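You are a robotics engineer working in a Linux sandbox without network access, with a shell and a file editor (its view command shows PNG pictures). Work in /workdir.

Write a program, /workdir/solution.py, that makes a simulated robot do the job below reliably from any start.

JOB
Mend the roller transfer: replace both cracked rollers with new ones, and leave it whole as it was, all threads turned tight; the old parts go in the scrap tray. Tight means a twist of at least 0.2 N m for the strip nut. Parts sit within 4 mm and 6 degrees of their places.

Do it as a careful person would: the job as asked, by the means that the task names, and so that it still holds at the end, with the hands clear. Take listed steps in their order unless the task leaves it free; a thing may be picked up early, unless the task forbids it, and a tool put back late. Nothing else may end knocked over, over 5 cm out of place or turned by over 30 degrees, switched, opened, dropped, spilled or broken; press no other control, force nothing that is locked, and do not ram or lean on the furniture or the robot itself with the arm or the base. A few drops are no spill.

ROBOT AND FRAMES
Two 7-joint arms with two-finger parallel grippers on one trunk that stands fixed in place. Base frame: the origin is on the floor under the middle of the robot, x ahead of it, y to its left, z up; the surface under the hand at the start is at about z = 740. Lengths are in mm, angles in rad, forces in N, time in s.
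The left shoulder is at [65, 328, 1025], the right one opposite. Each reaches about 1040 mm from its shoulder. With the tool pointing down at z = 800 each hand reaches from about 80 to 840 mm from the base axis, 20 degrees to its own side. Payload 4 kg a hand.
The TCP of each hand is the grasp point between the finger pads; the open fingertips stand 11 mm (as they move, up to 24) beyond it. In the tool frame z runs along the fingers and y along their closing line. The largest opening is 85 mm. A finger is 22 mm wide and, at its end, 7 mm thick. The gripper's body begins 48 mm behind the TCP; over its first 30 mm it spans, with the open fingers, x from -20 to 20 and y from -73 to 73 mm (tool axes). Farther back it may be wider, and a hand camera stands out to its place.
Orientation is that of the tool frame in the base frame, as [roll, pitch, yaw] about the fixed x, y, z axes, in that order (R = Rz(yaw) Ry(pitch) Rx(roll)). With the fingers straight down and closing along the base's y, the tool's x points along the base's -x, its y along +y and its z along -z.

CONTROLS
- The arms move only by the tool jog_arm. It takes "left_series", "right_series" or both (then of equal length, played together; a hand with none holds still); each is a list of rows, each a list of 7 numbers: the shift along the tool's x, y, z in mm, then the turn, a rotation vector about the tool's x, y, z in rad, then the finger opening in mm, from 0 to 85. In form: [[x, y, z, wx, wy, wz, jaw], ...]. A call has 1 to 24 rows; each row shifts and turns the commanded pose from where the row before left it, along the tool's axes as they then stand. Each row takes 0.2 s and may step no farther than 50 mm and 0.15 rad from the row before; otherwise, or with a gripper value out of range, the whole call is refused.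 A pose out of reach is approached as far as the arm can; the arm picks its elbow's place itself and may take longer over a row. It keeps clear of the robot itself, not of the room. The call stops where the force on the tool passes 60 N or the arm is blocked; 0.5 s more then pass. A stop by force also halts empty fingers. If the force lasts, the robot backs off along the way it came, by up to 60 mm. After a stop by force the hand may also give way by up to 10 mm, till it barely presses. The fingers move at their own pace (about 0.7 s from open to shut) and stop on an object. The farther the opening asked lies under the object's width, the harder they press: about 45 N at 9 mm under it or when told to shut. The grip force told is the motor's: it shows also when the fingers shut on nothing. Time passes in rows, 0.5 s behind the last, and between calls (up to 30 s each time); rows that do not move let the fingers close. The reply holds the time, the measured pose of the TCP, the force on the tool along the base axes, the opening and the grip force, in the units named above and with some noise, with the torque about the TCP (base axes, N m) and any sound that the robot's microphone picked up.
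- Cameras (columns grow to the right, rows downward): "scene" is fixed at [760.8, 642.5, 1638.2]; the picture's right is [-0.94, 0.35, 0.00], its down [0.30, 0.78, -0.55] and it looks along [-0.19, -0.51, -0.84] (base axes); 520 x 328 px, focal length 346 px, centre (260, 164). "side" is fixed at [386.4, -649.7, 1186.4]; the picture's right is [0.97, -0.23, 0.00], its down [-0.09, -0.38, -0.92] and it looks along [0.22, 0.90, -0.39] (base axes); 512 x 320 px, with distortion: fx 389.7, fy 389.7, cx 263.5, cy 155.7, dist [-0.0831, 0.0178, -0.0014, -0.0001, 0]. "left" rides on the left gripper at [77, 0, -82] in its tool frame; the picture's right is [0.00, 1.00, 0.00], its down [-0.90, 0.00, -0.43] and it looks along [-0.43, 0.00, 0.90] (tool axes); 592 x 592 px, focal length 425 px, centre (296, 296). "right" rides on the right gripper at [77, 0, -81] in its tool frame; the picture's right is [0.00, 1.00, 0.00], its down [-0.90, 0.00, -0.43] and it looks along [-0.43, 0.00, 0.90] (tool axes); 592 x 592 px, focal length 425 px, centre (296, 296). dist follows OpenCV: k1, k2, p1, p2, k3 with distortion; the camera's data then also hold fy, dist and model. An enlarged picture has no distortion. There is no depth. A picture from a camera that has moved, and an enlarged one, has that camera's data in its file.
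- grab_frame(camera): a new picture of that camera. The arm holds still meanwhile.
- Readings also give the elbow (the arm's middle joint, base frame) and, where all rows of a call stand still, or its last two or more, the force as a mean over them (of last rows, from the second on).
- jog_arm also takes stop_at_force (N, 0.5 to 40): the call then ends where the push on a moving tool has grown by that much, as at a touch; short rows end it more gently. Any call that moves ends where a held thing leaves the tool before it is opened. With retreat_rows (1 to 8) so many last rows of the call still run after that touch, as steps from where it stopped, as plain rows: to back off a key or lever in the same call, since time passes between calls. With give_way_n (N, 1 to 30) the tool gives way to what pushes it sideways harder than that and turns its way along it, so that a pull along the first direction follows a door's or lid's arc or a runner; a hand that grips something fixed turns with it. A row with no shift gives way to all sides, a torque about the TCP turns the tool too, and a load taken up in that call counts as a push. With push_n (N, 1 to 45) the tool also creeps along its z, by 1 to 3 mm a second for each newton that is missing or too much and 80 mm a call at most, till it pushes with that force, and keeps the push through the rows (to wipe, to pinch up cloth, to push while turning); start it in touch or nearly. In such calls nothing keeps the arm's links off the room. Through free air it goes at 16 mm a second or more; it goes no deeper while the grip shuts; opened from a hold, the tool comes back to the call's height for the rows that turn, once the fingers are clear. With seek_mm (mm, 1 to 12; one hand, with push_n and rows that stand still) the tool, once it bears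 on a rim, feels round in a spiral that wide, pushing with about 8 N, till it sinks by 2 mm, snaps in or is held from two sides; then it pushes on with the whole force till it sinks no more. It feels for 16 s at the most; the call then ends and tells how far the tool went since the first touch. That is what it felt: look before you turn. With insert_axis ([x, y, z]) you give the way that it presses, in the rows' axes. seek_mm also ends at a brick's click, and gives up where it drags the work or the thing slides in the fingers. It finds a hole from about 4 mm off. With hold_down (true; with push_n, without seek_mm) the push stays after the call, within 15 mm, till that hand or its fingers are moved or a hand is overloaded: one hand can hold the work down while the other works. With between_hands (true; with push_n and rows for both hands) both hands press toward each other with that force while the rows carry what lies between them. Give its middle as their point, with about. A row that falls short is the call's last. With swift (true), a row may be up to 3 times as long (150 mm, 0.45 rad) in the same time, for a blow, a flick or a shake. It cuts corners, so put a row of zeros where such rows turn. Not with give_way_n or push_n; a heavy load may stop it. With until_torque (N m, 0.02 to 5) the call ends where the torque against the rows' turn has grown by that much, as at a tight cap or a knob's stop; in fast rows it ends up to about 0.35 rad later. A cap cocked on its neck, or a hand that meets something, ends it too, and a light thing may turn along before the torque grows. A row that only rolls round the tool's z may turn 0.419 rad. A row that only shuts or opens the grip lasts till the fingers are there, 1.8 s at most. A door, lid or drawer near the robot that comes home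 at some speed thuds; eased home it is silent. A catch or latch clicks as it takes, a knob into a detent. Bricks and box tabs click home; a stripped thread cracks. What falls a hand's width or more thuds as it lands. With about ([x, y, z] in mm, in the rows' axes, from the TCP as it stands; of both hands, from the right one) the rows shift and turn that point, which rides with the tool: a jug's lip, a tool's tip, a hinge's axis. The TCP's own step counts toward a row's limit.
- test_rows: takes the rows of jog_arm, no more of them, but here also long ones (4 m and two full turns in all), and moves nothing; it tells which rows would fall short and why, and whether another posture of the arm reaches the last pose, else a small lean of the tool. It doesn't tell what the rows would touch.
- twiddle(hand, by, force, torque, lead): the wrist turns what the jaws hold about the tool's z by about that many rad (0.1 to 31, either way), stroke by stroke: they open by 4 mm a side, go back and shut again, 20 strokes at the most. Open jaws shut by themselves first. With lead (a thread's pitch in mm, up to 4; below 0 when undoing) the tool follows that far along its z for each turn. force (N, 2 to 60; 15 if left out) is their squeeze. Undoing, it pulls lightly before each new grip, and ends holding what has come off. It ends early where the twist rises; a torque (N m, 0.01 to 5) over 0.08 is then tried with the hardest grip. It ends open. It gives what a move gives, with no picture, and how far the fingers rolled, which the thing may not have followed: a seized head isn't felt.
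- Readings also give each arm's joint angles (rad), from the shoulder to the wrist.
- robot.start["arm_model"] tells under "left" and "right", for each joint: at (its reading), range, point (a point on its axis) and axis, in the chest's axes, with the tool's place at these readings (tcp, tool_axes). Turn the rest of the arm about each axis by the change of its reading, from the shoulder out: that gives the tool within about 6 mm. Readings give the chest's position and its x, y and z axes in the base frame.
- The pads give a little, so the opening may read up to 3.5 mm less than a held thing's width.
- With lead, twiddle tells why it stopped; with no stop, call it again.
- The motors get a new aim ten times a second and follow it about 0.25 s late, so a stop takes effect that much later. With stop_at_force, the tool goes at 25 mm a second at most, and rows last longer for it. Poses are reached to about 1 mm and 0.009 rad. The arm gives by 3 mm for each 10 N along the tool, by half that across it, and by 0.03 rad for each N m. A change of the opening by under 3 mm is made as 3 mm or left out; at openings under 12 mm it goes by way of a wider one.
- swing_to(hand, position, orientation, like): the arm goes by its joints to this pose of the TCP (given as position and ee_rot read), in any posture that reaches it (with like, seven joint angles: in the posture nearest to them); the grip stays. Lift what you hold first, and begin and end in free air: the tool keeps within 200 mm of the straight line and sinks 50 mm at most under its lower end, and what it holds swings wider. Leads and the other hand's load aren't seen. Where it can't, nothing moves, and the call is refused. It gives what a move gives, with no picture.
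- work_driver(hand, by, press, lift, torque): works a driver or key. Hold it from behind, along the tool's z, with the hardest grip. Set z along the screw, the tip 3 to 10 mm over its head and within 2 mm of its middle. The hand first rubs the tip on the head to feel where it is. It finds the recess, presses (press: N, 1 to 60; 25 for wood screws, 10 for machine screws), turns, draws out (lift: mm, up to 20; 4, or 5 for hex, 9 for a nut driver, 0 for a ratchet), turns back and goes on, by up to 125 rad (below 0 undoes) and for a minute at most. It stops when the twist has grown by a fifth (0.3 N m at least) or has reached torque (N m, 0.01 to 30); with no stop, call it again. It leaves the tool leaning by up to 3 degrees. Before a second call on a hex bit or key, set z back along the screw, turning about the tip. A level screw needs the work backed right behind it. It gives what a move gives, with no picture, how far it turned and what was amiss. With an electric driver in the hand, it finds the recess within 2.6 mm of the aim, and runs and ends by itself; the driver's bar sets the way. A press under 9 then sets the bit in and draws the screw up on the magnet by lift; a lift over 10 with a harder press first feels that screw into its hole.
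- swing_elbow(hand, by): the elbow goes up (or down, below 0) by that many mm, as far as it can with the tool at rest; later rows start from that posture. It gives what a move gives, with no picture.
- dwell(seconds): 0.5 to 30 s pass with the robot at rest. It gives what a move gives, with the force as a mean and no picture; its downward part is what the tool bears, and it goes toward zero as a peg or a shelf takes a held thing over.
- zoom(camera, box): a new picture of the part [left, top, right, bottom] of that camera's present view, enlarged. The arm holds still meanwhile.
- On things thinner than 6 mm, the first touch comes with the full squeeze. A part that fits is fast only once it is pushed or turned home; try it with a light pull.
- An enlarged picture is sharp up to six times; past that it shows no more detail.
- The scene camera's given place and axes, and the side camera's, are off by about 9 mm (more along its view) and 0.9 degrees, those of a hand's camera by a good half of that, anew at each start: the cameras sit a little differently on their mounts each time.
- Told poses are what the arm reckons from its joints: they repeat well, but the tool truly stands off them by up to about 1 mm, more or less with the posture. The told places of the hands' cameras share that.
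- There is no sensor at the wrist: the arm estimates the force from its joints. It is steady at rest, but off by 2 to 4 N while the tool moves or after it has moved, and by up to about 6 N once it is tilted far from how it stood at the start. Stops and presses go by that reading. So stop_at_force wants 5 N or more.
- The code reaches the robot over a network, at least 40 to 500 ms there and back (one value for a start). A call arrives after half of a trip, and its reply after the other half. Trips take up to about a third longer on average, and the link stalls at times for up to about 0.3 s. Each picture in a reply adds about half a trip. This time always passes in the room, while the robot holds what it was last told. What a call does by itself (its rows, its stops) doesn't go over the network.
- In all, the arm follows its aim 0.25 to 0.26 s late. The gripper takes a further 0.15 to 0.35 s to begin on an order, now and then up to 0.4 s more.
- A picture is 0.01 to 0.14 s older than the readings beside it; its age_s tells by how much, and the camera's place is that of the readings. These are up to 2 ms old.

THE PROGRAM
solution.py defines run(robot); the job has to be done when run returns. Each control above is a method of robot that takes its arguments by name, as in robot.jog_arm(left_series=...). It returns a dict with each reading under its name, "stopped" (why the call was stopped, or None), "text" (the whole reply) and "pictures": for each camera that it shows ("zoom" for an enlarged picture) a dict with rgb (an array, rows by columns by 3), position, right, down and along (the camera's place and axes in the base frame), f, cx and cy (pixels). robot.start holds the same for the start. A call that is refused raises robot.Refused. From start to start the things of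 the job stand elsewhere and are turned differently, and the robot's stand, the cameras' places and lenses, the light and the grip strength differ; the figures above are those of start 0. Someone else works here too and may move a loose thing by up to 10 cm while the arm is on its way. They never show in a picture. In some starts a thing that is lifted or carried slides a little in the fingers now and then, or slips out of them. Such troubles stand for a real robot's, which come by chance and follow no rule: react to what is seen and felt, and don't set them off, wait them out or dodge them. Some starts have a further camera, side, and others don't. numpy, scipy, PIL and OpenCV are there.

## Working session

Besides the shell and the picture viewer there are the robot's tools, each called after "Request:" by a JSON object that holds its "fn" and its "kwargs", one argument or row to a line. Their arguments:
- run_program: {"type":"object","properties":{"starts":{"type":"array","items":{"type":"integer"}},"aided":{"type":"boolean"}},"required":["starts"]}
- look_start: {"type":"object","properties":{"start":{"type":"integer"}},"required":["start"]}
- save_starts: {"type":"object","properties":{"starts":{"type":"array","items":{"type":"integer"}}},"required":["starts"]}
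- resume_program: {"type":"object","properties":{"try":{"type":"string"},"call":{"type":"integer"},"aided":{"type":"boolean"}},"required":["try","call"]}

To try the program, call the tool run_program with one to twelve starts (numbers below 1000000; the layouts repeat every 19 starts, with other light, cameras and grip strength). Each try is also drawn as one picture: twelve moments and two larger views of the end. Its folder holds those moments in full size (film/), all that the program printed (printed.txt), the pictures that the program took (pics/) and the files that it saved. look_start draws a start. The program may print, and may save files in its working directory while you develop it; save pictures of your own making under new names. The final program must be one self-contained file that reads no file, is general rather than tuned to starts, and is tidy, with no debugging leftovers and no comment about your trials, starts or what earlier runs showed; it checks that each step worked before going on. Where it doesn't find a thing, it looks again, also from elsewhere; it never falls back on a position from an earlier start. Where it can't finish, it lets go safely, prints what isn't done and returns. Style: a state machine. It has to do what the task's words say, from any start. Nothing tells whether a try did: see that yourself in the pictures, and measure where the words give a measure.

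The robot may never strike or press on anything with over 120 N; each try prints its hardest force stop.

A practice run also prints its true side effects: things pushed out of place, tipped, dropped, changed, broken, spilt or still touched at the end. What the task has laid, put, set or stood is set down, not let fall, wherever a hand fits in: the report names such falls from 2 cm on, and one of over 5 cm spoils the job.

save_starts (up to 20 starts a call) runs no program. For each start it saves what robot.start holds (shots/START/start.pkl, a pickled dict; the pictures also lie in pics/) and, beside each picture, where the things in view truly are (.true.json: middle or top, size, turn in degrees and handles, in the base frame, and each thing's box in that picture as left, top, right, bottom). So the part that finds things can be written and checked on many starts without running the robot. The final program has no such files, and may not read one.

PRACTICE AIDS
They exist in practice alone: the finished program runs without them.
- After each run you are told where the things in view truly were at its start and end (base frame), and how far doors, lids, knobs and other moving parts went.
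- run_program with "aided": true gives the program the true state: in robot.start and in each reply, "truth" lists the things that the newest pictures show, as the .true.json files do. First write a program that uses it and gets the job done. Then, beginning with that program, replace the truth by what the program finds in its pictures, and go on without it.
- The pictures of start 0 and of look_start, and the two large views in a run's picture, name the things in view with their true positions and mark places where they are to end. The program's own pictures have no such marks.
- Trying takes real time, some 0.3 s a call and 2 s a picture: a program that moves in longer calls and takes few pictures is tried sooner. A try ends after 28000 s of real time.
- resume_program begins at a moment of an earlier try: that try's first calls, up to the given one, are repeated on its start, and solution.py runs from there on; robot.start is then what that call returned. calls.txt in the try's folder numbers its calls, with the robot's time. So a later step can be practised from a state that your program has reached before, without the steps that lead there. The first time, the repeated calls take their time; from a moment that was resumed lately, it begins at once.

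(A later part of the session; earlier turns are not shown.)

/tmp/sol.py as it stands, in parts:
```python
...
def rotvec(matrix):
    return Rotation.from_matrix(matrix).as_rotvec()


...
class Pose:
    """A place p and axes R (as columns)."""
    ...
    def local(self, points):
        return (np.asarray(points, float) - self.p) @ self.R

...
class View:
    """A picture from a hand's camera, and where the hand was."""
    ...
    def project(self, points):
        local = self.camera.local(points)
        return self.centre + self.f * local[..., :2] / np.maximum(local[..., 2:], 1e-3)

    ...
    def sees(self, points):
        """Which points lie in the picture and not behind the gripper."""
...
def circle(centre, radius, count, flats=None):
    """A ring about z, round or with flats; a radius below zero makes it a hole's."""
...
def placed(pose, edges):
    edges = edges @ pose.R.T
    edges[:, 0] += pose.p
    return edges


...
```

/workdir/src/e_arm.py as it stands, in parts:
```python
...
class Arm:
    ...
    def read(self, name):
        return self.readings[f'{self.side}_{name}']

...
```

```bash
cd /workdir; head -60 runs/011_start0/printed.txt | cut -c1-230; echo; head -40 runs/011_start9/printed.txt | cut -c1-230
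```

```text
STATE go_home #0 t0 wall 0
      #1 t8 l swing n0  p[354.5, 454.8, 1044.8] F[0.3, -1.5, 1.6] M[0.22, -0.04, 0.09] w85.2/0.0 [-0.408, 0.047, -0.005, 1.819, 0.003, 1.279, 0.005] 
      #2 t16 r swing n0  p[354.8, -455.0, 1045.3] F[0.2, 0.5, 0.2] M[-0.14, 0.08, 0.05] w85.2/0.1 [-0.311, 0.042, 0.096, 1.82, -0.002, 1.278, 0.005] 
STATE find_the_transfer #2 t16 wall 13
      #3 t19 l jog_a n12  p[551.5, 1.3, 1020.1] F[-1.6, 1.1, 0.1] M[-0.19, -0.19, -0.08] w85.2/0.1  
    v001 #4 l overview f425 at [ 551.13    1.77 1019.95]
      #5 t23 l jog_a n1  p[570.6, 0.6, 1020.0] F[-1.2, 0.2, 0.0] M[-0.09, -0.07, 0.1] w85.2/0.0  
    v002 #6 l overview f425 at [ 570.69    0.75 1019.73]
      #7 t28 l jog_a n5  p[380.9, 0.3, 1019.6] F[0.9, -0.9, -0.5] M[0.12, 0.14, 0.04] w85.2/0.0  
    v003 #8 l overview f425 at [ 381.11    0.35 1019.27]
      #9 t34 l swing n0  p[354.4, 454.5, 1045.4] F[0.2, -1.2, 0.1] M[0.33, -0.03, -0.04] w85.2/0.1 [-0.272, 0.038, 0.136, 1.824, -0.003, 1.276, 0.009] 
      #10 t37 r jog_a n7  p[568.0, -240.3, 1019.1] F[-0.7, 0.1, 0.0] M[-0.08, -0.06, 0.0] w85.2/0.0  
    v004 #11 r overview f425 at [ 567.8  -240.51 1019.3 ]
      #12 t40 r swing n0  p[354.5, -454.0, 1044.8] F[-1.4, 0.6, 0.4] M[0.02, -0.33, 0.15] w85.2/0.1 [-0.321, 0.04, 0.084, 1.824, -0.002, 1.276, 0.009] 
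      #13 t42 l jog_a n7  p[569.2, 241.8, 1019.2] F[-0.3, -1.7, -0.1] M[0.15, 0.07, 0.07] w85.2/0.0  
    v005 #14 l overview f425 at [ 569.08  241.87 1019.07]
STATE calibrate #14 t42 wall 56
      #15 t47 l jog_a n3  p[547.3, 175.9, 989.9] F[0.2, 0.9, 0.1] M[-0.11, -0.02, -0.01] w85.2/0.0  
    v006 #16 l cal f425 at [547.14 175.66 989.82]
      #17 t50 l jog_a n10  p[571.1, 69.7, 937.3] F[0.1, 0.3, -1.9] M[-0.06, 0.17, 0.02] w85.2/0.0  
    v007 #18 l cal f425 at [571.28  69.7  936.78]
      #19 t52 l jog_a n5  p[623.2, 151.1, 956.7] F[1.2, -1.3, 0.3] M[0.17, 0.02, -0.05] w85.2/0.1  
    v008 #20 l cal f425 at [622.92 150.8  956.79]
      #21 t55 l jog_a n10  p[620.2, 152.6, 947.3] F[0.0, -1.2, 0.4] M[0.37, -0.03, 0.15] w85.2/0.1  
    v009 #22 l cal f425 at [619.78 152.61 947.05]
      #23 t58 l jog_a n10  p[623.8, 153.1, 957.2] F[-1.8, -0.7, 0.4] M[0.2, -0.25, 0.02] w85.2/0.0  
    v010 #24 l cal f425 at [623.44 153.28 956.95]
      #25 t60 l jog_a n5  p[627.4, 249.6, 936.8] F[-1.0, -0.9, 0.6] M[0.31, -0.2, 0.08] w85.2/0.0  
    v011 #26 l cal f425 at [627.42 249.41 936.77]
      #27 t63 l jog_a n10  p[517.8, 184.7, 888.2] F[0.7, 0.9, 0.5] M[0.06, 0.22, -0.16] w85.2/0.1  
    v012 #28 l cal f425 at [518.05 184.91 888.02]
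    CAL left [619.55 150.38 740.25   0.     0.    -0.29] [ 1.07  3.13 -0.28 -0.33 -0.05  0.04] [0.87 0.87 0.91]
      #29 t64 l jog_a n2  p[517.3, 184.7, 939.8] F[-0.4, -0.2, -1.0] M[-0.21, -0.11, 0.0] w85.2/0.1  
      #30 t70 l swing n0  p[354.1, 454.2, 1044.3] F[0.2, 0.0, -0.7] M[0.1, -0.08, 0.04] w85.2/0.1 [-0.449, 0.047, -0.047, 1.819, 0.002, 1.279, 0.003] 
      #31 t74 r jog_a n14  p[558.8, 95.5, 992.5] F[-0.5, 1.6, 0.5] M[-0.34, -0.12, 0.16] w85.2/0.0  
    v013 #32 r cal f425 at [558.65  95.23 992.61]
      #33 t78 r jog_a n10  p[637.8, 52.4, 939.7] F[-2.1, 0.2, -0.6] M[0.01, -0.63, 0.0] w85.2/0.0  
    v014 #34 r cal f425 at [637.71  52.44 939.67]
      #35 t79 r jog_a n5  p[569.1, 101.3, 960.2] F[0.9, -0.4, 0.2] M[0.09, 0.06, 0.14] w85.2/0.2  
    v015 #36 r cal f425 at [568.17 102.2  960.22]
      #37 t82 r jog_a n10  p[568.0, 104.5, 950.4] F[-2.1, 2.0, 0.2] M[-0.28, -0.39, 0.14] w85.2/0.0  
    v016 #38 r cal f425 at [567.78 104.37 950.75]
      #39 t85 r jog_a n10  p[566.2, 104.5, 959.9] F[-1.9, 0.7, 1.0] M[-0.28, -0.36, 0.08] w85.2/0.1  
    v017 #40 r cal f425 at [565.79 104.37 960.01]
      #41 t87 r jog_a n5  p[528.0, 181.6, 940.4] F[0.3, -0.5, -0.2] M[0.09, -0.21, -0.03] w85.2/0.0  
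    v018 #42 r cal f425 at [527.78 181.66 940.54]
      #43 t90 r jog_a n10  p[536.4, 77.5, 891.3] F[-1.1, 1.1, -0.9] M[-0.32, -0.38, -0.32] w85.2/0.2  
    v019 #44 r cal f425 at [536.13  77.61 891.58]
    CAL right [620.09 150.2  738.19   0.     0.     0.04] [-0.7   2.71  1.6  -0.54  0.27 -0.25] [0.83 0.82 0.84]
STATE take_stock #44 t90 wall 108
      #45 t94 r jog_a n7  p[576.2, -149.5, 1018.3] F[-1.7, 1.0, -1.6] M[-0.06, -0.42, 0.02] w85.2/0.0  
    v020 #46 r overview f425 at [ 575.98 -149.71 1018.16]
      fit roller_model [ 622.96 -150.47  748.39    4.04    7.01  -64.24] 0.29
      #47 t99 r jog_a n8  p[595.0, -145.9, 967.2] F[-0.8, -0.4, -1.3] M[0.27, -0.33, 0.22] w85.2/0.1  ['right hand out of reach, approached as far as the arm can: row 4 (row 4: joint 7 at its end (1 is at the shoulder); short by 1
take_stock: the right hand did not get where it was sent
STATE let_go #47 t99 wall 119
STATE take_stock #47 t99 wall 119
      #48 t100 r jog_a n4  p[575.8, -149.1, 1018.8] F[-1.0, -0.7, -1.1] M[0.3, -0.16, -0.18] w85.2/0.2  
    v021 #49 r overview f425 at [ 575.71 -149.37 1018.75]
      fit roller_model [ 623.43 -151.8   750.01    7.14   12.33  -62.93] 0.27

STATE go_home #0 t0 wall 0
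      #1 t8 l swing n0  p[354.4, 455.1, 1044.6] F[1.5, -2.4, -2.2] M[0.41, 0.29, 0.14] w85.3/0.0 [-0.225, 0.042, 0.187, 1.822, -0.007, 1.279, 0.016] 
      #2 t16 r swing n0  p[354.4, -454.5, 1044.9] F[-0.4, 1.2, -1.7] M[0.04, -0.12, -0.11] w85.3/0.0 [-0.314, 0.042, 0.094, 1.824, -0.003, 1.276, 0.01] 
STATE find_the_transfer #2 t16 wall 13
      #3 t19 l jog_a n12  p[550.0, -1.0, 1019.7] F[-0.3, -0.1, -1.0] M[-0.07, 0.12, 0.18] w85.3/0.1  
    v001 #4 l overview f425 at [ 549.56   -1.24 1019.82]
      #5 t23 l jog_a n1  p[570.0, -0.4, 1019.6] F[-1.2, -2.1, -1.7] M[0.14, 0.02, 0.27] w85.3/0.1  
    v002 #6 l overview f425 at [ 569.89   -0.59 1019.46]
      #7 t28 l jog_a n5  p[379.6, -0.6, 1019.8] F[0.2, -0.4, 1.0] M[0.03, 0.25, 0.12] w85.3/0.0  
    v003 #8 l overview f425 at [ 379.5    -0.77 1019.61]
      #9 t34 l swing n0  p[354.4, 454.9, 1044.8] F[0.3, -0.8, -0.8] M[0.2, 0.05, 0.12] w85.3/0.0 [-0.318, 0.038, 0.093, 1.826, -0.005, 1.272, 0.014] 
      #10 t37 r jog_a n7  p[569.5, -241.7, 1018.6] F[-1.8, 1.7, -0.6] M[-0.19, -0.42, -0.31] w85.3/0.1  
    v004 #11 r overview f425 at [ 569.31 -242.1  1018.5 ]
      #12 t40 r swing n0  p[353.4, -456.6, 1044.6] F[0.1, 1.1, -0.4] M[0.0, 0.19, -0.02] w85.3/0.1 [-0.401, 0.042, 0.014, 1.824, -0.005, 1.274, 0.017] 
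      #13 t43 l jog_a n7  p[569.3, 240.5, 1018.2] F[-1.8, 0.7, -0.3] M[-0.2, -0.13, -0.04] w85.3/0.1  
    v005 #14 l overview f425 at [ 568.91  240.24 1018.3 ]
STATE calibrate #14 t43 wall 58
      #15 t48 l jog_a n3  p[489.6, 178.8, 986.6] F[-0.9, -2.1, 1.5] M[0.25, 0.34, 0.28] w85.3/0.0  
    v006 #16 l cal f425 at [489.32 178.37 986.61]
      #17 t51 l jog_a n10  p[509.6, 71.0, 934.1] F[-0.2, -1.7, 1.1] M[0.15, 0.32, 0.07] w85.3/0.0  
    v007 #18 l cal f425 at [509.32  71.43 933.78]
      #19 t54 l jog_a n5  p[564.9, 151.0, 954.4] F[-0.5, -1.3, 0.2] M[0.25, -0.01, 0.1] w85.3/0.1  
    v008 #20 l cal f425 at [564.34 150.66 954.14]
      #21 t58 l jog_a n10  p[561.5, 153.4, 944.3] F[-0.9, -1.0, -1.4] M[0.15, -0.13, 0.11] w85.3/0.0  
    v009 #22 l cal f425 at [560.93 153.21 944.35]
      #23 t61 l jog_a n10  p[565.2, 153.2, 953.5] F[0.4, -0.4, -0.8] M[0.0, 0.19, 0.05] w85.3/0.0  
    v010 #24 l cal f425 at [564.41 153.21 953.52]
      #25 t63 l jog_a n5  p[571.8, 248.7, 934.1] F[-1.4, -1.8, 0.7] M[0.19, -0.02, 0.4] w85.3/0.1  
    v011 #26 l cal f425 at [571.24 249.43 933.42]
      #27 t67 l jog_a n10  p[471.7, 194.8, 890.7] F[-1.2, -0.3, 1.0] M[0.06, 0.4, 0.29] w85.3/0.1  ['left hand out of reach, approached as far as the arm can: row 10 (row 10: joint 4 at its end (1 is at the shoulder); short by 13.
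calibrate: the left hand did not get where it was sent
STATE let_go #27 t67 wall 82
STATE calibrate #27 t67 wall 82
      #28 t70 l jog_a n3  p[488.3, 179.3, 987.7] F[-1.0, -0.6, -0.2] M[0.0, 0.0, 0.13] w85.3/0.1  
    v012 #29 l cal f425 at [488.29 178.93 987.3 ]
      #30 t74 l jog_a n10  p[508.6, 71.6, 934.9] F[0.6, -0.3, 0.9] M[-0.06, 0.44, -0.01] w85.3/0.2  
    v013 #31 l cal f425 at [508.09  71.53 934.89]
      #32 t76 l jog_a n5  p[564.4, 151.3, 955.8] F[-1.3, -2.5, 0.9] M[0.19, -0.05, 0.03] w85.3/0.0  
    v014 #33 l cal f425 at [564.11 150.98 955.15]
      #34 t79 l jog_a n10  p[561.3, 153.2, 945.3] F[-1.3, -1.0, 2.4] M[0.16, -0.1, 0.21] w85.3/0.0  
```

```bash
cd /workdir; grep -v '^      #\|^    v0' runs/011_start3/printed.txt | cut -c1-200 | head -190
```

```text
STATE go_home #0 t0 wall 0
STATE find_the_transfer #2 t16 wall 12
STATE calibrate #4 t19 wall 22
    CAL left [669.51   0.36 741.62   0.     0.     0.51] [ -4.56   4.61 -12.82  -0.27   0.99  -1.43] [0.93 0.94 0.98]
    CAL right [669.82   0.63 739.96   0.     0.    -0.02] [ 3.05 -0.79 13.11 -0.31 -0.18  0.46] [0.87 0.86 0.89]
STATE take_stock #34 t65 wall 77
      fit roller_model [ 675.03 -280.48  761.66   -7.51   12.33   64.48] 0.28
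      fit roller_model [ 674.03 -285.01  723.06    5.67   -9.25   63.22] 0.15
      fit roller_model [ 669.28 -307.38  736.4     4.77    8.77  -57.62] 0.22
      fit roller_model [ 699.3  -301.24  718.62    1.15    1.15  -90.04] 0.34
      fit roller_model [ 699.47 -262.81  766.08    0.      0.76   -0.1 ] 1.0
      fit roller_model [ 686.66 -240.07  746.9     0.48   -1.81   33.04] 0.16
      fit roller_model [ 699.31 -315.59  766.16    0.02    0.9    -0.36] 0.94
      fit roller_model [ 726.81 -300.68  746.49    4.78   -8.18   61.31] 0.23
      fit roller_model [ 723.56 -250.8   758.59   -0.18   -0.57  -36.06] 0.09
      fit roller_model [641.82 -97.37 752.96   0.     0.    -3.  ] 0.0
      fit roller_model [ 699.75 -262.54  765.47   -0.     -0.38    0.05] 1.0
    SEEN new roller (x +0, y +66) [ 699.75 -262.54  765.47   -0.     -0.38    0.05] err [-0.25  1.46  0.47] yaw -90.0 tilt 11
      fit roller_model [ 674.15 -275.53  732.13   -3.04    5.26   62.57] 0.27
      fit roller_model [ 671.21 -278.44  746.41    1.43   -2.51   60.21] 0.23
      fit roller_model [ 673.35 -303.96  748.44    8.5    14.68  -61.9 ] 0.24
      fit roller_model [ 700.53 -279.24  727.49    2.08    2.07  -90.39] 0.34
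      fit roller_model [ 699.64 -263.23  765.67   -0.      0.89   -0.1 ] 1.0
      fit roller_model [ 663.53 -258.27  721.07   -0.25    0.99   29.74] 0.18
      fit roller_model [ 699.57 -316.09  765.47    0.     -0.02   -0.01] 0.95
      fit roller_model [ 726.84 -302.89  739.18    3.17   -5.91   62.12] 0.19
      fit roller_model [ 711.31 -247.73  744.32    0.8     2.78  -29.75] 0.22
      fit roller_model [653.82 -99.37 752.96   0.     0.    -3.  ] 0.0
      fit roller_model [ 699.85 -315.33  766.41   -0.     -0.41    0.05] 0.97
    SEEN new roller (x +0, y -66) [ 699.85 -315.33  766.41   -0.     -0.41    0.05] err [-0.15  0.67  1.41] yaw -90.0 tilt 11
    TRAY [639.84 337.2  740.97   0.     0.   -10.69] err [-0.16  0.2   0.97] yaw -101.0 tilt 0
STATE take_off_nut #52 t103 wall 122
    STROKES (0, 4.71238898038469)
      fit nut_model [600.22  -1.45 828.48  -1.15   1.16  98.13] 0.98
    HOLD nut (x -69, y +0) True [ 0.05 -0.22 18.72] pitch -0.61 yaw 0.01 err [-0.77 -0.4   2.79] yaw 172.0 tilt 0
    SEAT nut (x -69, y +0) [-0.39 -0.51  7.37]
    LOWERED nut (x -69, y +0) 0.6
STATE take_off_nut #80 t222 wall 260
    STROKES (0.3, 1.5707963267948966)
      fit nut_model [739.62   2.29 827.29  -0.2    1.63  12.44] 0.9
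    HOLD nut (x +69, y +0) True [ 1.74 -0.18 23.23] pitch -0.83 yaw -0.01 err [-0.16 -1.33  3.04] yaw -3.0 tilt 1
    SEAT nut (x +69, y +0) [ 0.27 -1.4   6.92]
    LOWERED nut (x +69, y +0) 1.5
STATE take_off_nut #140 t397 wall 487
STATE take_off_strip #140 t397 wall 487
      fit strip_model [600.71  -1.01 824.11  -0.64  -0.39 -89.11] 0.82
    HOLD strip (x -69, y +0) True [ 1.92 -0.19 22.94] pitch 0.76 yaw -0.45 err [-0.27 -1.45  2.33] yaw -89.0 tilt 0
    SEAT strip (x -69, y +0) [ 0.45 -1.    0.21]
    LOWERED strip (x -69, y +0) 0.4
STATE take_off_nut #150 t416 wall 510
STATE take_off_strip #150 t416 wall 510
      fit strip_model [738.26  -0.87 823.79  -0.39  -0.28 -89.24] 0.84
    HOLD strip (x +69, y +0) True [ 4.07 -0.24 24.1 ] pitch 0.50 yaw -0.20 err [-0.35 -1.29  2.39] yaw -90.0 tilt 1
    SEAT strip (x +69, y +0) [ 0.34 -2.07  0.58]
    LOWERED strip (x +69, y +0) 1.3
STATE take_off_nut #160 t435 wall 534
STATE take_off_strip #160 t435 wall 534
STATE scrap_roller #160 t435 wall 534
    TRAY [639.92 338.36 740.68   0.     0.   -10.64] err [-0.08  1.36  0.68] yaw -101.0 tilt 0
    LOWERED cracked roller (x +0, y +66) 0.8
STATE scrap_roller #172 t458 wall 564
    TRAY [640.29 336.72 741.65   0.     0.   -10.52] err [-0.71 -0.28  1.65] yaw -101.0 tilt 0
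    LOWERED cracked roller (x +0, y -66) -1.1
STATE scrap_roller #183 t481 wall 595
STATE fit_roller #183 t481 wall 595
      fit roller_model [ 700.17 -262.96  766.49    0.     -0.54   -0.06] 0.95
    SEEN new roller (x +0, y +66) [ 700.17 -262.96  766.49    0.     -0.54   -0.06] err [0.17 1.04 1.49] yaw -90.0 tilt 11
      fit roller_model [671.14  66.52 804.14   0.01  -0.06  -0.06] 0.95
    HOLD new roller (x +0, y +66) True [ 1.09 -0.01 20.29] pitch 0.09 yaw 0.14 err [ 0.41 -0.02  1.1 ] yaw -90.0 tilt 12
    SETTLED [-0.01 -0.12  1.24  0.09 -0.09 -0.  ]
    LOWERED new roller (x +0, y +66) 0.3
      fit roller_model [669.38  67.08 778.54  -0.    -0.97  -0.04] 0.99
    SEEN new roller (x +0, y +66) [669.38  67.08 778.54  -0.    -0.97  -0.04] err [0.38 1.08 1.54] yaw -90.0 tilt 11
STATE fit_roller #199 t508 wall 631
      fit roller_model [ 700.   -317.05  766.06   -0.      0.1    -0.13] 0.96
    SEEN new roller (x +0, y -66) [ 700.   -317.05  766.06   -0.      0.1    -0.13] err [-0.   -1.05  1.06] yaw -90.0 tilt 11
      fit roller_model [669.58 -65.82 804.42   0.2   -0.22   0.07] 0.97
    HOLD new roller (x +0, y -66) True [ 1.06 -0.04 17.87] pitch 0.20 yaw 0.07 err [ 1.36 -0.03  0.43] yaw -90.0 tilt 11
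    SETTLED [ 0.2  -0.29 -0.73  0.32 -0.03  0.07]
    LOWERED new roller (x +0, y -66) 0.4
      fit roller_model [668.8  -65.13 778.41  -0.    -0.99   0.06] 0.95
    SEEN new roller (x +0, y -66) [668.8  -65.13 778.41  -0.    -0.99   0.06] err [-0.2   0.87  1.41] yaw -90.0 tilt 11
STATE fit_roller #217 t533 wall 669
STATE fit_strip #217 t533 wall 669
      fit strip_model [498.98   0.55 748.18   0.11   0.4  -88.79] 0.98
    SEEN strip (x +69, y +0) [498.98   0.55 748.18   0.11   0.4  -88.79] err [-1.02  0.55  2.18] yaw -89.0 tilt 0
      fit strip_model [741.19  -0.92 827.72   1.03   1.33 -88.97] 0.8
    HOLD strip (x +69, y +0) True [ 2.28 -0.12 26.58] pitch -1.45 yaw -0.18 err [ 0.14 -0.41  3.16] yaw -89.0 tilt 0
    SETTLED [-0.42 -0.15 -0.67 -0.33  0.24 -0.3 ]
    LOWERED strip (x +69, y +0) 2.1
      fit strip_model [737.71   0.01 793.15   1.22  -1.29 -89.48] 0.95
    SEEN strip (x +69, y +0) [737.71   0.01 793.15   1.22  -1.29 -89.48] err [-1.29  1.01  1.15] yaw -90.0 tilt 0
STATE fit_strip #239 t567 wall 715
      fit strip_model [458.18   0.37 747.94   0.12   0.3  -89.53] 0.98
    SEEN strip (x -69, y +0) [458.18   0.37 747.94   0.12   0.3  -89.53] err [-1.82  0.37  1.94] yaw -90.0 tilt 0
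      fit strip_model [600.8   -3.   827.19  -0.03   0.19 -88.83] 0.82
    HOLD strip (x -69, y +0) True [ 1.01 -0.21 23.06] pitch -0.03 yaw -0.52 err [-0.14 -1.42  1.99] yaw -89.0 tilt 0
    SETTLED [-0.35 -0.15  0.49 -0.34 -0.14  0.12]
    LOWERED strip (x -69, y +0) 0.6
      fit strip_model [599.84   1.85 794.23  -0.94  -0.64 -89.36] 0.97
    SEEN strip (x -69, y +0) [599.84   1.85 794.23  -0.94  -0.64 -89.36] err [-1.16  1.85  2.23] yaw -90.0 tilt 0
STATE fit_strip #258 t591 wall 748
STATE fit_nut #258 t591 wall 748
    STROKES (0.3, 1.5707963267948966)
      fit nut_model [544.83 -46.27 754.08  -0.04  -0.15  23.08] 0.92
    SEEN nut (x +69, y +0) [544.83 -46.27 754.08  -0.04  -0.15  23.08] err [ 0.83 -0.27  7.08] yaw -22.0 tilt 0
      fit nut_model [737.88  -0.44 823.96  -0.16   0.77  12.4 ] 0.93
    HOLD nut (x +69, y +0) True [-1.92 -0.12 24.81] pitch -0.11 yaw -0.02 err [-0.06 -0.82  1.62] yaw -3.0 tilt 1
    SETTLED [-0.07 -0.24  0.52  0.1   0.34  0.44]
    LOWERED nut (x +69, y +0) 0.8
      fit nut_model [738.19  -0.93 809.79   0.05   0.19   6.21] 0.96
    SEEN nut (x +69, y +0) [738.19  -0.93 809.79   0.05   0.19   6.21] err [-0.81 -0.93  4.79] yaw -29.0 tilt 0
STATE fit_nut #337 t799 wall 1039
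    STROKES (0, 4.71238898038469)
      fit nut_model [543.22  43.56 753.72  -0.06  -0.07  23.68] 0.9
    SEEN nut (x -69, y +0) [543.22  43.56 753.72  -0.06  -0.07  23.68] err [-0.78 -0.44  6.72] yaw 69.0 tilt 0
      fit nut_model [599.34  -0.16 824.95  -0.35   0.91  98.01] 0.92
    HOLD nut (x -69, y +0) True [ 0.81 -0.26 23.94] pitch -0.28 yaw 0.05 err [-1.55 -0.2   1.96] yaw 172.0 tilt 0
    SETTLED [0.23 0.23 0.54 0.13 0.28 0.02]
    LOWERED nut (x -69, y +0) 0.3
      fit nut_model [600.33  -0.66 812.23   0.03   0.06   5.08] 0.95
    SEEN nut (x -69, y +0) [600.33  -0.66 812.23   0.03   0.06   5.08] err [-0.67 -0.66  7.23] yaw 140.0 tilt 0
fit_nut: the nut (x -69, y +0) does not sit in its place
STATE let_go #394 t961 wall 1284
STATE fit_nut #394 t961 wall 1284
    STROKES (0, 4.71238898038469)
      fit nut_model [600.45  -0.39 812.53   0.09   0.27   5.49] 0.95
    SEEN nut (x -69, y +0) [600.45  -0.39 812.53   0.09   0.27   5.49] err [-0.55 -0.39  7.53] yaw 140.0 tilt 0
fit_nut: the nut (x -69, y +0) does not come free
STATE let_go #400 t970 wall 1295
STATE fit_nut #402 t974 wall 1300
    STROKES (0, 4.71238898038469)
      fit nut_model [591.46   0.33 726.3   -0.04   0.07  -2.15] 0.27
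      fit nut_model [599.85  -1.2  809.81  -0.15   0.35   5.08] 0.85
      fit nut_model [741.59  -0.87 784.85  -0.31   0.4   14.82] 0.5
    SEEN nut (x -69, y +0) [599.85  -1.2  809.81  -0.15   0.35   5.08] err [-1.15 -1.2   4.81] yaw 140.0 tilt 0
fit_nut: the nut (x -69, y +0) does not come free
STATE let_go #408 t983 wall 1313
STATE fit_nut #410 t987 wall 1318
    STROKES (0, 4.71238898038469)
      fit nut_model [586.91  -1.24 713.67  -0.12  -0.41  31.82] 0.3
      fit nut_model [600.22  -0.38 809.89   0.14  -0.3    5.53] 0.85
      fit nut_model [740.48   0.25 787.76  -0.35   0.42  12.7 ] 0.48
    SEEN nut (x -69, y +0) [600.22  -0.38 809.89   0.14  -0.3    5.53] err [-0.78 -0.38  4.89] yaw 140.0 tilt 0
fit_nut: the nut (x -69, y +0) does not come free
STATE let_go #416 t997 wall 1332
STATE fit_nut #418 t1001 wall 1337
    STROKES (0, 4.71238898038469)
      fit nut_model [600.66  -0.63 812.89   0.06   0.2    5.53] 1.0
    SEEN nut (x -69, y +0) [600.66  -0.63 812.89   0.06   0.2    5.53] err [-0.34 -0.63  7.89] yaw 140.0 tilt 0
fit_nut: the nut (x -69, y +0) does not come free
STATE let_go #424 t1010 wall 1349
STATE fit_nut #426 t1014 wall 1353
    STROKES (0, 4.71238898038469)
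      fit nut_model [585.3   -2.06 704.76   0.24  -0.1  -14.68] 0.34
      fit nut_model [600.16  -0.65 809.47   0.01   0.21   4.94] 0.88
      fit nut_model [740.26  -0.14 788.84  -0.35   0.12  16.72] 0.5
    SEEN nut (x -69, y +0) [600.16  -0.65 809.47   0.01   0.21   4.94] err [-0.84 -0.65  4.47] yaw 140.0 tilt 0
fit_nut: the nut (x -69, y +0) does not come free
STATE let_go #432 t1024 wall 1368
STATE finish #434 t1029 wall 1373
Not done: nut (x -69, y +0)
```

```bash
cd /workdir; cat > dev/off.py <<'E'
# offline helpers
import pickle, glob, sys, time, os
for f in ('a_base','b_view','c_fit','d_parts','e_arm','f_job'): exec(open(f'/workdir/src/{f}.py').read())
np.set_printoptions(precision=2, suppress=True, linewidth=200)
def load(run,n):
    d=pickle.load(open(f'/workdir/runs/{run}/v{n:03d}.pkl' if isinstance(n,int) else n,'rb'))
    p=dict(d['picture']); p['rgb']=cv2.imdecode(np.frombuffer(d['png'],np.uint8),1)[...,::-1]
    v=View(p,Pose(*d['tool']),Pose(*d['mount']),d['width'],d['gain']); v.d=d; v.raw=p['rgb']; v.name=f'{run} {n if isinstance(n,int) else n[-8:-4]}'
    v.transfer=d['transfer'] and Pose(*d['transfer']); return v
def views(pattern,tag):
    for f in sorted(glob.glob(f'/workdir/runs/{pattern}/v*.pkl')):
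        if pickle.load(open(f,'rb'))['tag'].startswith(tag): yield load(f.split('/')[-2],f)
def true(v,name,near):
    c=[t for t in v.d['truth'] or [] if t['name']==name and 'centre' in t]
    return min(c,key=lambda t:np.linalg.norm(np.array(t['centre'])-near)) if c else None
def draw(v,items=(),size=480):
    scale=size/v.rgb.shape[0]
    im=(255*(v.rgb.clip(0,255)/255)**.75).astype(np.uint8)[...,::-1]; im=cv2.resize(im,(size,size),interpolation=cv2.INTER_CUBIC)
    for pose,model in items:
        e=placed(pose,model(pose.local(v.camera.p)))[:,0]
        for u,s in zip(v.project(e),v.sees(e)):
            if abs(u).max()<5000: cv2.circle(im,tuple(int(round(c)) for c in (u*scale-.5)*16),16,(0,0,255) if s else (255,0,0),-1,cv2.LINE_AA,4)
    return label(im,v.name+' '+v.d['tag'])
def sheet(ims,cols,name='/workdir/v/t.png'):
    ims=list(ims)
    while len(ims)%cols: ims.append(np.zeros_like(ims[0]))
    cv2.imwrite(name,np.vstack([np.hstack(ims[i:i+cols]) for i in range(0,len(ims),cols)]))
def label(im,t,y=16):
    im=im.copy(); cv2.putText(im,t,(4,y),0,0.5,(0,255,255),1); return im
def tw(p): return np.r_[p.p,np.degrees(rotvec(p.R))]
if __name__=='__main__' and len(sys.argv)>3 and sys.argv[0].endswith('off.py'):
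    sheet([draw(load(a.split(':')[0],int(n)),size=int(sys.argv[2])) for a in sys.argv[3:] for n in a.split(':')[1].split(',')],int(sys.argv[1]))
E
python3 dev/off.py 4 400 011_start0:1,5,20 011_start3:1,16,17,20,21,22,25,26,29; awk '/#3[0-3][0-9] /,/#336 /' runs/011_start3/printed.txt | sed -n '15,37p' | cut -c1-200;  awk '/#37[0-9] /,/#393 /' runs/011_start3/printed.txt | cut -c1-200
```

```text
      #314 t756 l jog_a n11 {'until_torque': 0.3} p[736.6, 4.3, 832.8] F[-0.4, -2.1, -1.3] M[-0.09, 0.02, 0.01] w24.0/50.7  
      #315 t761 l jog_a n8 {'swift': True} p[732.8, -2.4, 833.2] F[2.0, -2.5, -0.8] M[-0.01, 0.02, 0.13] w24.0/50.4  
      #316 t764 l jog_a n11 {'until_torque': 0.3} p[736.5, 4.4, 833.0] F[-0.1, -1.9, -2.0] M[-0.12, -0.06, -0.03] w24.0/51.4  
      #317 t768 l jog_a n8 {'swift': True} p[733.4, -2.6, 832.2] F[1.5, -1.1, -1.3] M[0.18, 0.02, 0.13] w24.0/51.1  
      #318 t771 l jog_a n11 {'until_torque': 0.3} p[736.9, 4.1, 831.9] F[0.4, -1.1, -0.2] M[-0.06, 0.17, -0.16] w24.0/50.9  
      #319 t775 l jog_a n8 {'swift': True} p[733.3, -2.5, 832.5] F[1.5, -1.6, -0.5] M[0.05, -0.08, 0.17] w24.0/50.7  
      #320 t778 l jog_a n11 {'until_torque': 0.3} p[736.6, 4.4, 832.1] F[0.1, -0.3, -1.0] M[-0.14, -0.14, -0.02] w24.0/50.1  
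      #321 t782 l jog_a n8 {'swift': True} p[733.3, -2.7, 832.2] F[2.8, -0.4, -0.8] M[-0.08, -0.02, 0.07] w24.0/51.2  
      #322 t783 l jog_a n11 {'until_torque': 0.3} p[733.2, -0.8, 832.0] F[0.3, -0.3, 0.0] M[-0.12, -0.02, -0.14] w24.0/51.1  ['stopped in row 3 (left hand): the torque grew by the amount asked; the co
      #323 t786 l jog_a n5 {'swift': True} p[733.1, -2.4, 831.4] F[1.0, 0.0, 0.1] M[-0.06, 0.09, 0.18] w25.9/50.6  
      #324 t787 l jog_a n1  p[733.2, -2.2, 831.3] F[0.7, -1.0, 0.3] M[0.04, -0.06, 0.25] w25.6/51.1  
      #325 t788 l jog_a n1  p[733.4, -1.9, 831.3] F[0.7, -0.9, 0.4] M[0.24, 0.02, 0.25] w25.6/50.6  
      #326 t788 l jog_a n1  p[733.3, -2.0, 831.5] F[0.3, -0.5, 0.7] M[0.13, -0.01, 0.21] w25.6/50.7  
      #327 t789 l jog_a n1  p[733.5, -1.7, 831.4] F[1.1, -0.6, 0.7] M[0.21, 0.06, 0.09] w25.3/50.6  
      #328 t790 l jog_a n1  p[732.8, -1.6, 831.4] F[0.4, -0.6, 0.4] M[0.25, -0.07, -0.08] w25.0/51.0  
      #329 t792 l jog_a n1  p[732.9, -1.0, 831.7] F[-0.7, -1.4, 0.3] M[0.37, -0.11, 0.02] w24.3/51.1  
      #330 t792 l jog_a n1  p[732.8, -0.9, 831.7] F[0.3, -1.8, -2.2] M[0.23, -0.01, 0.41] w24.0/51.0  
      #331 t793 l jog_a n1  p[732.8, -0.6, 831.7] F[-0.6, -1.7, -1.0] M[0.22, -0.16, 0.43] w24.0/50.9  
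      #332 t794 l jog_a n1  p[732.7, -0.4, 831.3] F[-0.4, -0.6, -1.4] M[0.21, 0.01, 0.54] w24.0/50.5  
      #333 t795 l jog_a n1  p[732.7, -0.2, 831.4] F[1.2, -1.2, -1.5] M[0.1, 0.15, 0.63] w24.0/51.2  
      #334 t796 l jog_a n1  p[732.5, 1.0, 831.3] F[1.3, -0.1, -1.5] M[0.11, 0.08, 0.17] w38.1/0.0  
      #335 t797 l jog_a n1  p[733.0, -0.1, 862.3] F[1.7, 1.1, 0.6] M[-0.07, 0.31, 0.13] w38.1/0.1  
      #336 t799 l jog_a n4  p[731.7, 1.4, 952.0] F[1.7, 0.3, -1.1] M[-0.04, 0.16, 0.23] w85.1/0.1  
      #370 t912 l jog_a n15 {'swift': True} p[600.0, -1.7, 833.4] F[-0.9, 0.0, 0.0] M[0.08, 0.23, 0.08] w24.0/50.7  
      #371 t919 l jog_a n24 {'until_torque': 0.3} p[600.1, -0.1, 832.8] F[0.8, -1.7, -1.8] M[0.28, -0.03, 0.04] w24.0/51.1  
      #372 t921 l jog_a n9 {'until_torque': 0.3} p[600.7, -0.7, 832.5] F[1.0, 0.7, 1.4] M[-0.11, 0.04, 0.1] w24.0/50.7  
      #373 t928 l jog_a n15 {'swift': True} p[600.1, -1.2, 832.4] F[-1.6, 0.0, 0.2] M[0.15, -0.18, 0.26] w24.0/50.8  
      #374 t934 l jog_a n24 {'until_torque': 0.3} p[599.8, -0.9, 832.1] F[-0.9, -1.3, 0.5] M[-0.02, -0.01, 0.11] w24.0/50.5  
      #375 t936 l jog_a n9 {'until_torque': 0.3} p[600.2, -1.1, 831.9] F[-2.2, 0.9, 0.5] M[-0.08, 0.2, 0.19] w24.0/51.1  
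      #376 t944 l jog_a n15 {'swift': True} p[600.0, -1.8, 831.9] F[0.3, 0.6, -0.1] M[-0.07, 0.35, 0.04] w24.0/51.0  
      #377 t945 l jog_a n24 {'until_torque': 0.3} p[599.7, -1.7, 831.9] F[1.1, 0.2, 0.7] M[0.06, 0.06, 0.01] w24.0/50.8  ['stopped in row 3 (left hand): the torque grew by the amount asked; the comman
      #378 t948 l jog_a n5 {'swift': True} p[599.8, -1.3, 832.1] F[1.7, 0.5, 1.5] M[-0.2, 0.36, 0.07] w25.9/50.1  
      #379 t948 l jog_a n1  p[599.7, -0.9, 832.0] F[0.9, 1.0, 0.8] M[-0.1, 0.1, 0.33] w25.9/51.0  
      #380 t949 l jog_a n1  p[599.7, -1.0, 832.0] F[0.6, -0.4, 0.1] M[0.18, 0.0, 0.21] w25.6/50.3  
      #381 t950 l jog_a n1  p[599.7, -1.1, 832.0] F[1.3, 1.4, -0.1] M[0.04, 0.02, 0.12] w25.6/50.8  
      #382 t951 l jog_a n1  p[599.7, -1.4, 832.0] F[1.1, 0.7, 0.2] M[-0.02, -0.02, 0.19] w25.3/50.8  
      #383 t952 l jog_a n1  p[600.0, -1.6, 832.0] F[2.1, 0.4, -0.3] M[0.0, 0.13, 0.1] w25.0/51.0  
      #384 t952 l jog_a n1  p[599.9, -2.0, 832.1] F[2.6, 0.3, -0.1] M[-0.03, 0.28, -0.1] w24.3/51.0  
      #385 t953 l jog_a n1  p[599.9, -1.8, 832.1] F[3.0, 0.5, 0.1] M[0.0, 0.41, 0.2] w24.0/50.8  
      #386 t954 l jog_a n1  p[599.9, -1.6, 832.1] F[2.7, -0.1, -0.1] M[-0.02, 0.37, 0.47] w24.0/50.4  
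      #387 t954 l jog_a n1  p[599.9, -1.6, 832.1] F[2.0, 0.0, -0.1] M[-0.13, 0.31, 0.46] w24.0/50.6  
      #388 t955 l jog_a n1  p[599.8, -1.5, 832.0] F[4.8, -1.5, -0.8] M[0.0, 0.3, 0.36] w24.0/50.4  
      #389 t956 l jog_a n1  p[599.8, -1.4, 832.0] F[5.1, -1.3, 0.2] M[-0.09, 0.16, 0.62] w24.0/50.4  
      #390 t957 l jog_a n1  p[599.8, -1.3, 832.0] F[4.4, -0.5, 0.8] M[-0.17, 0.29, 0.54] w24.3/51.0  
      #391 t958 l jog_a n1  p[599.0, -0.9, 832.2] F[1.2, 1.6, 1.1] M[-0.19, 0.05, 0.08] w38.1/0.2  
      #392 t959 l jog_a n1  p[599.2, -1.2, 861.8] F[0.7, -0.1, -0.2] M[-0.04, 0.01, 0.11] w38.1/0.0  
      #393 t961 l jog_a n11  p[594.5, 0.5, 953.4] F[1.1, 0.4, -1.1] M[-0.13, 0.0, 0.08] w85.1/0.0  
```

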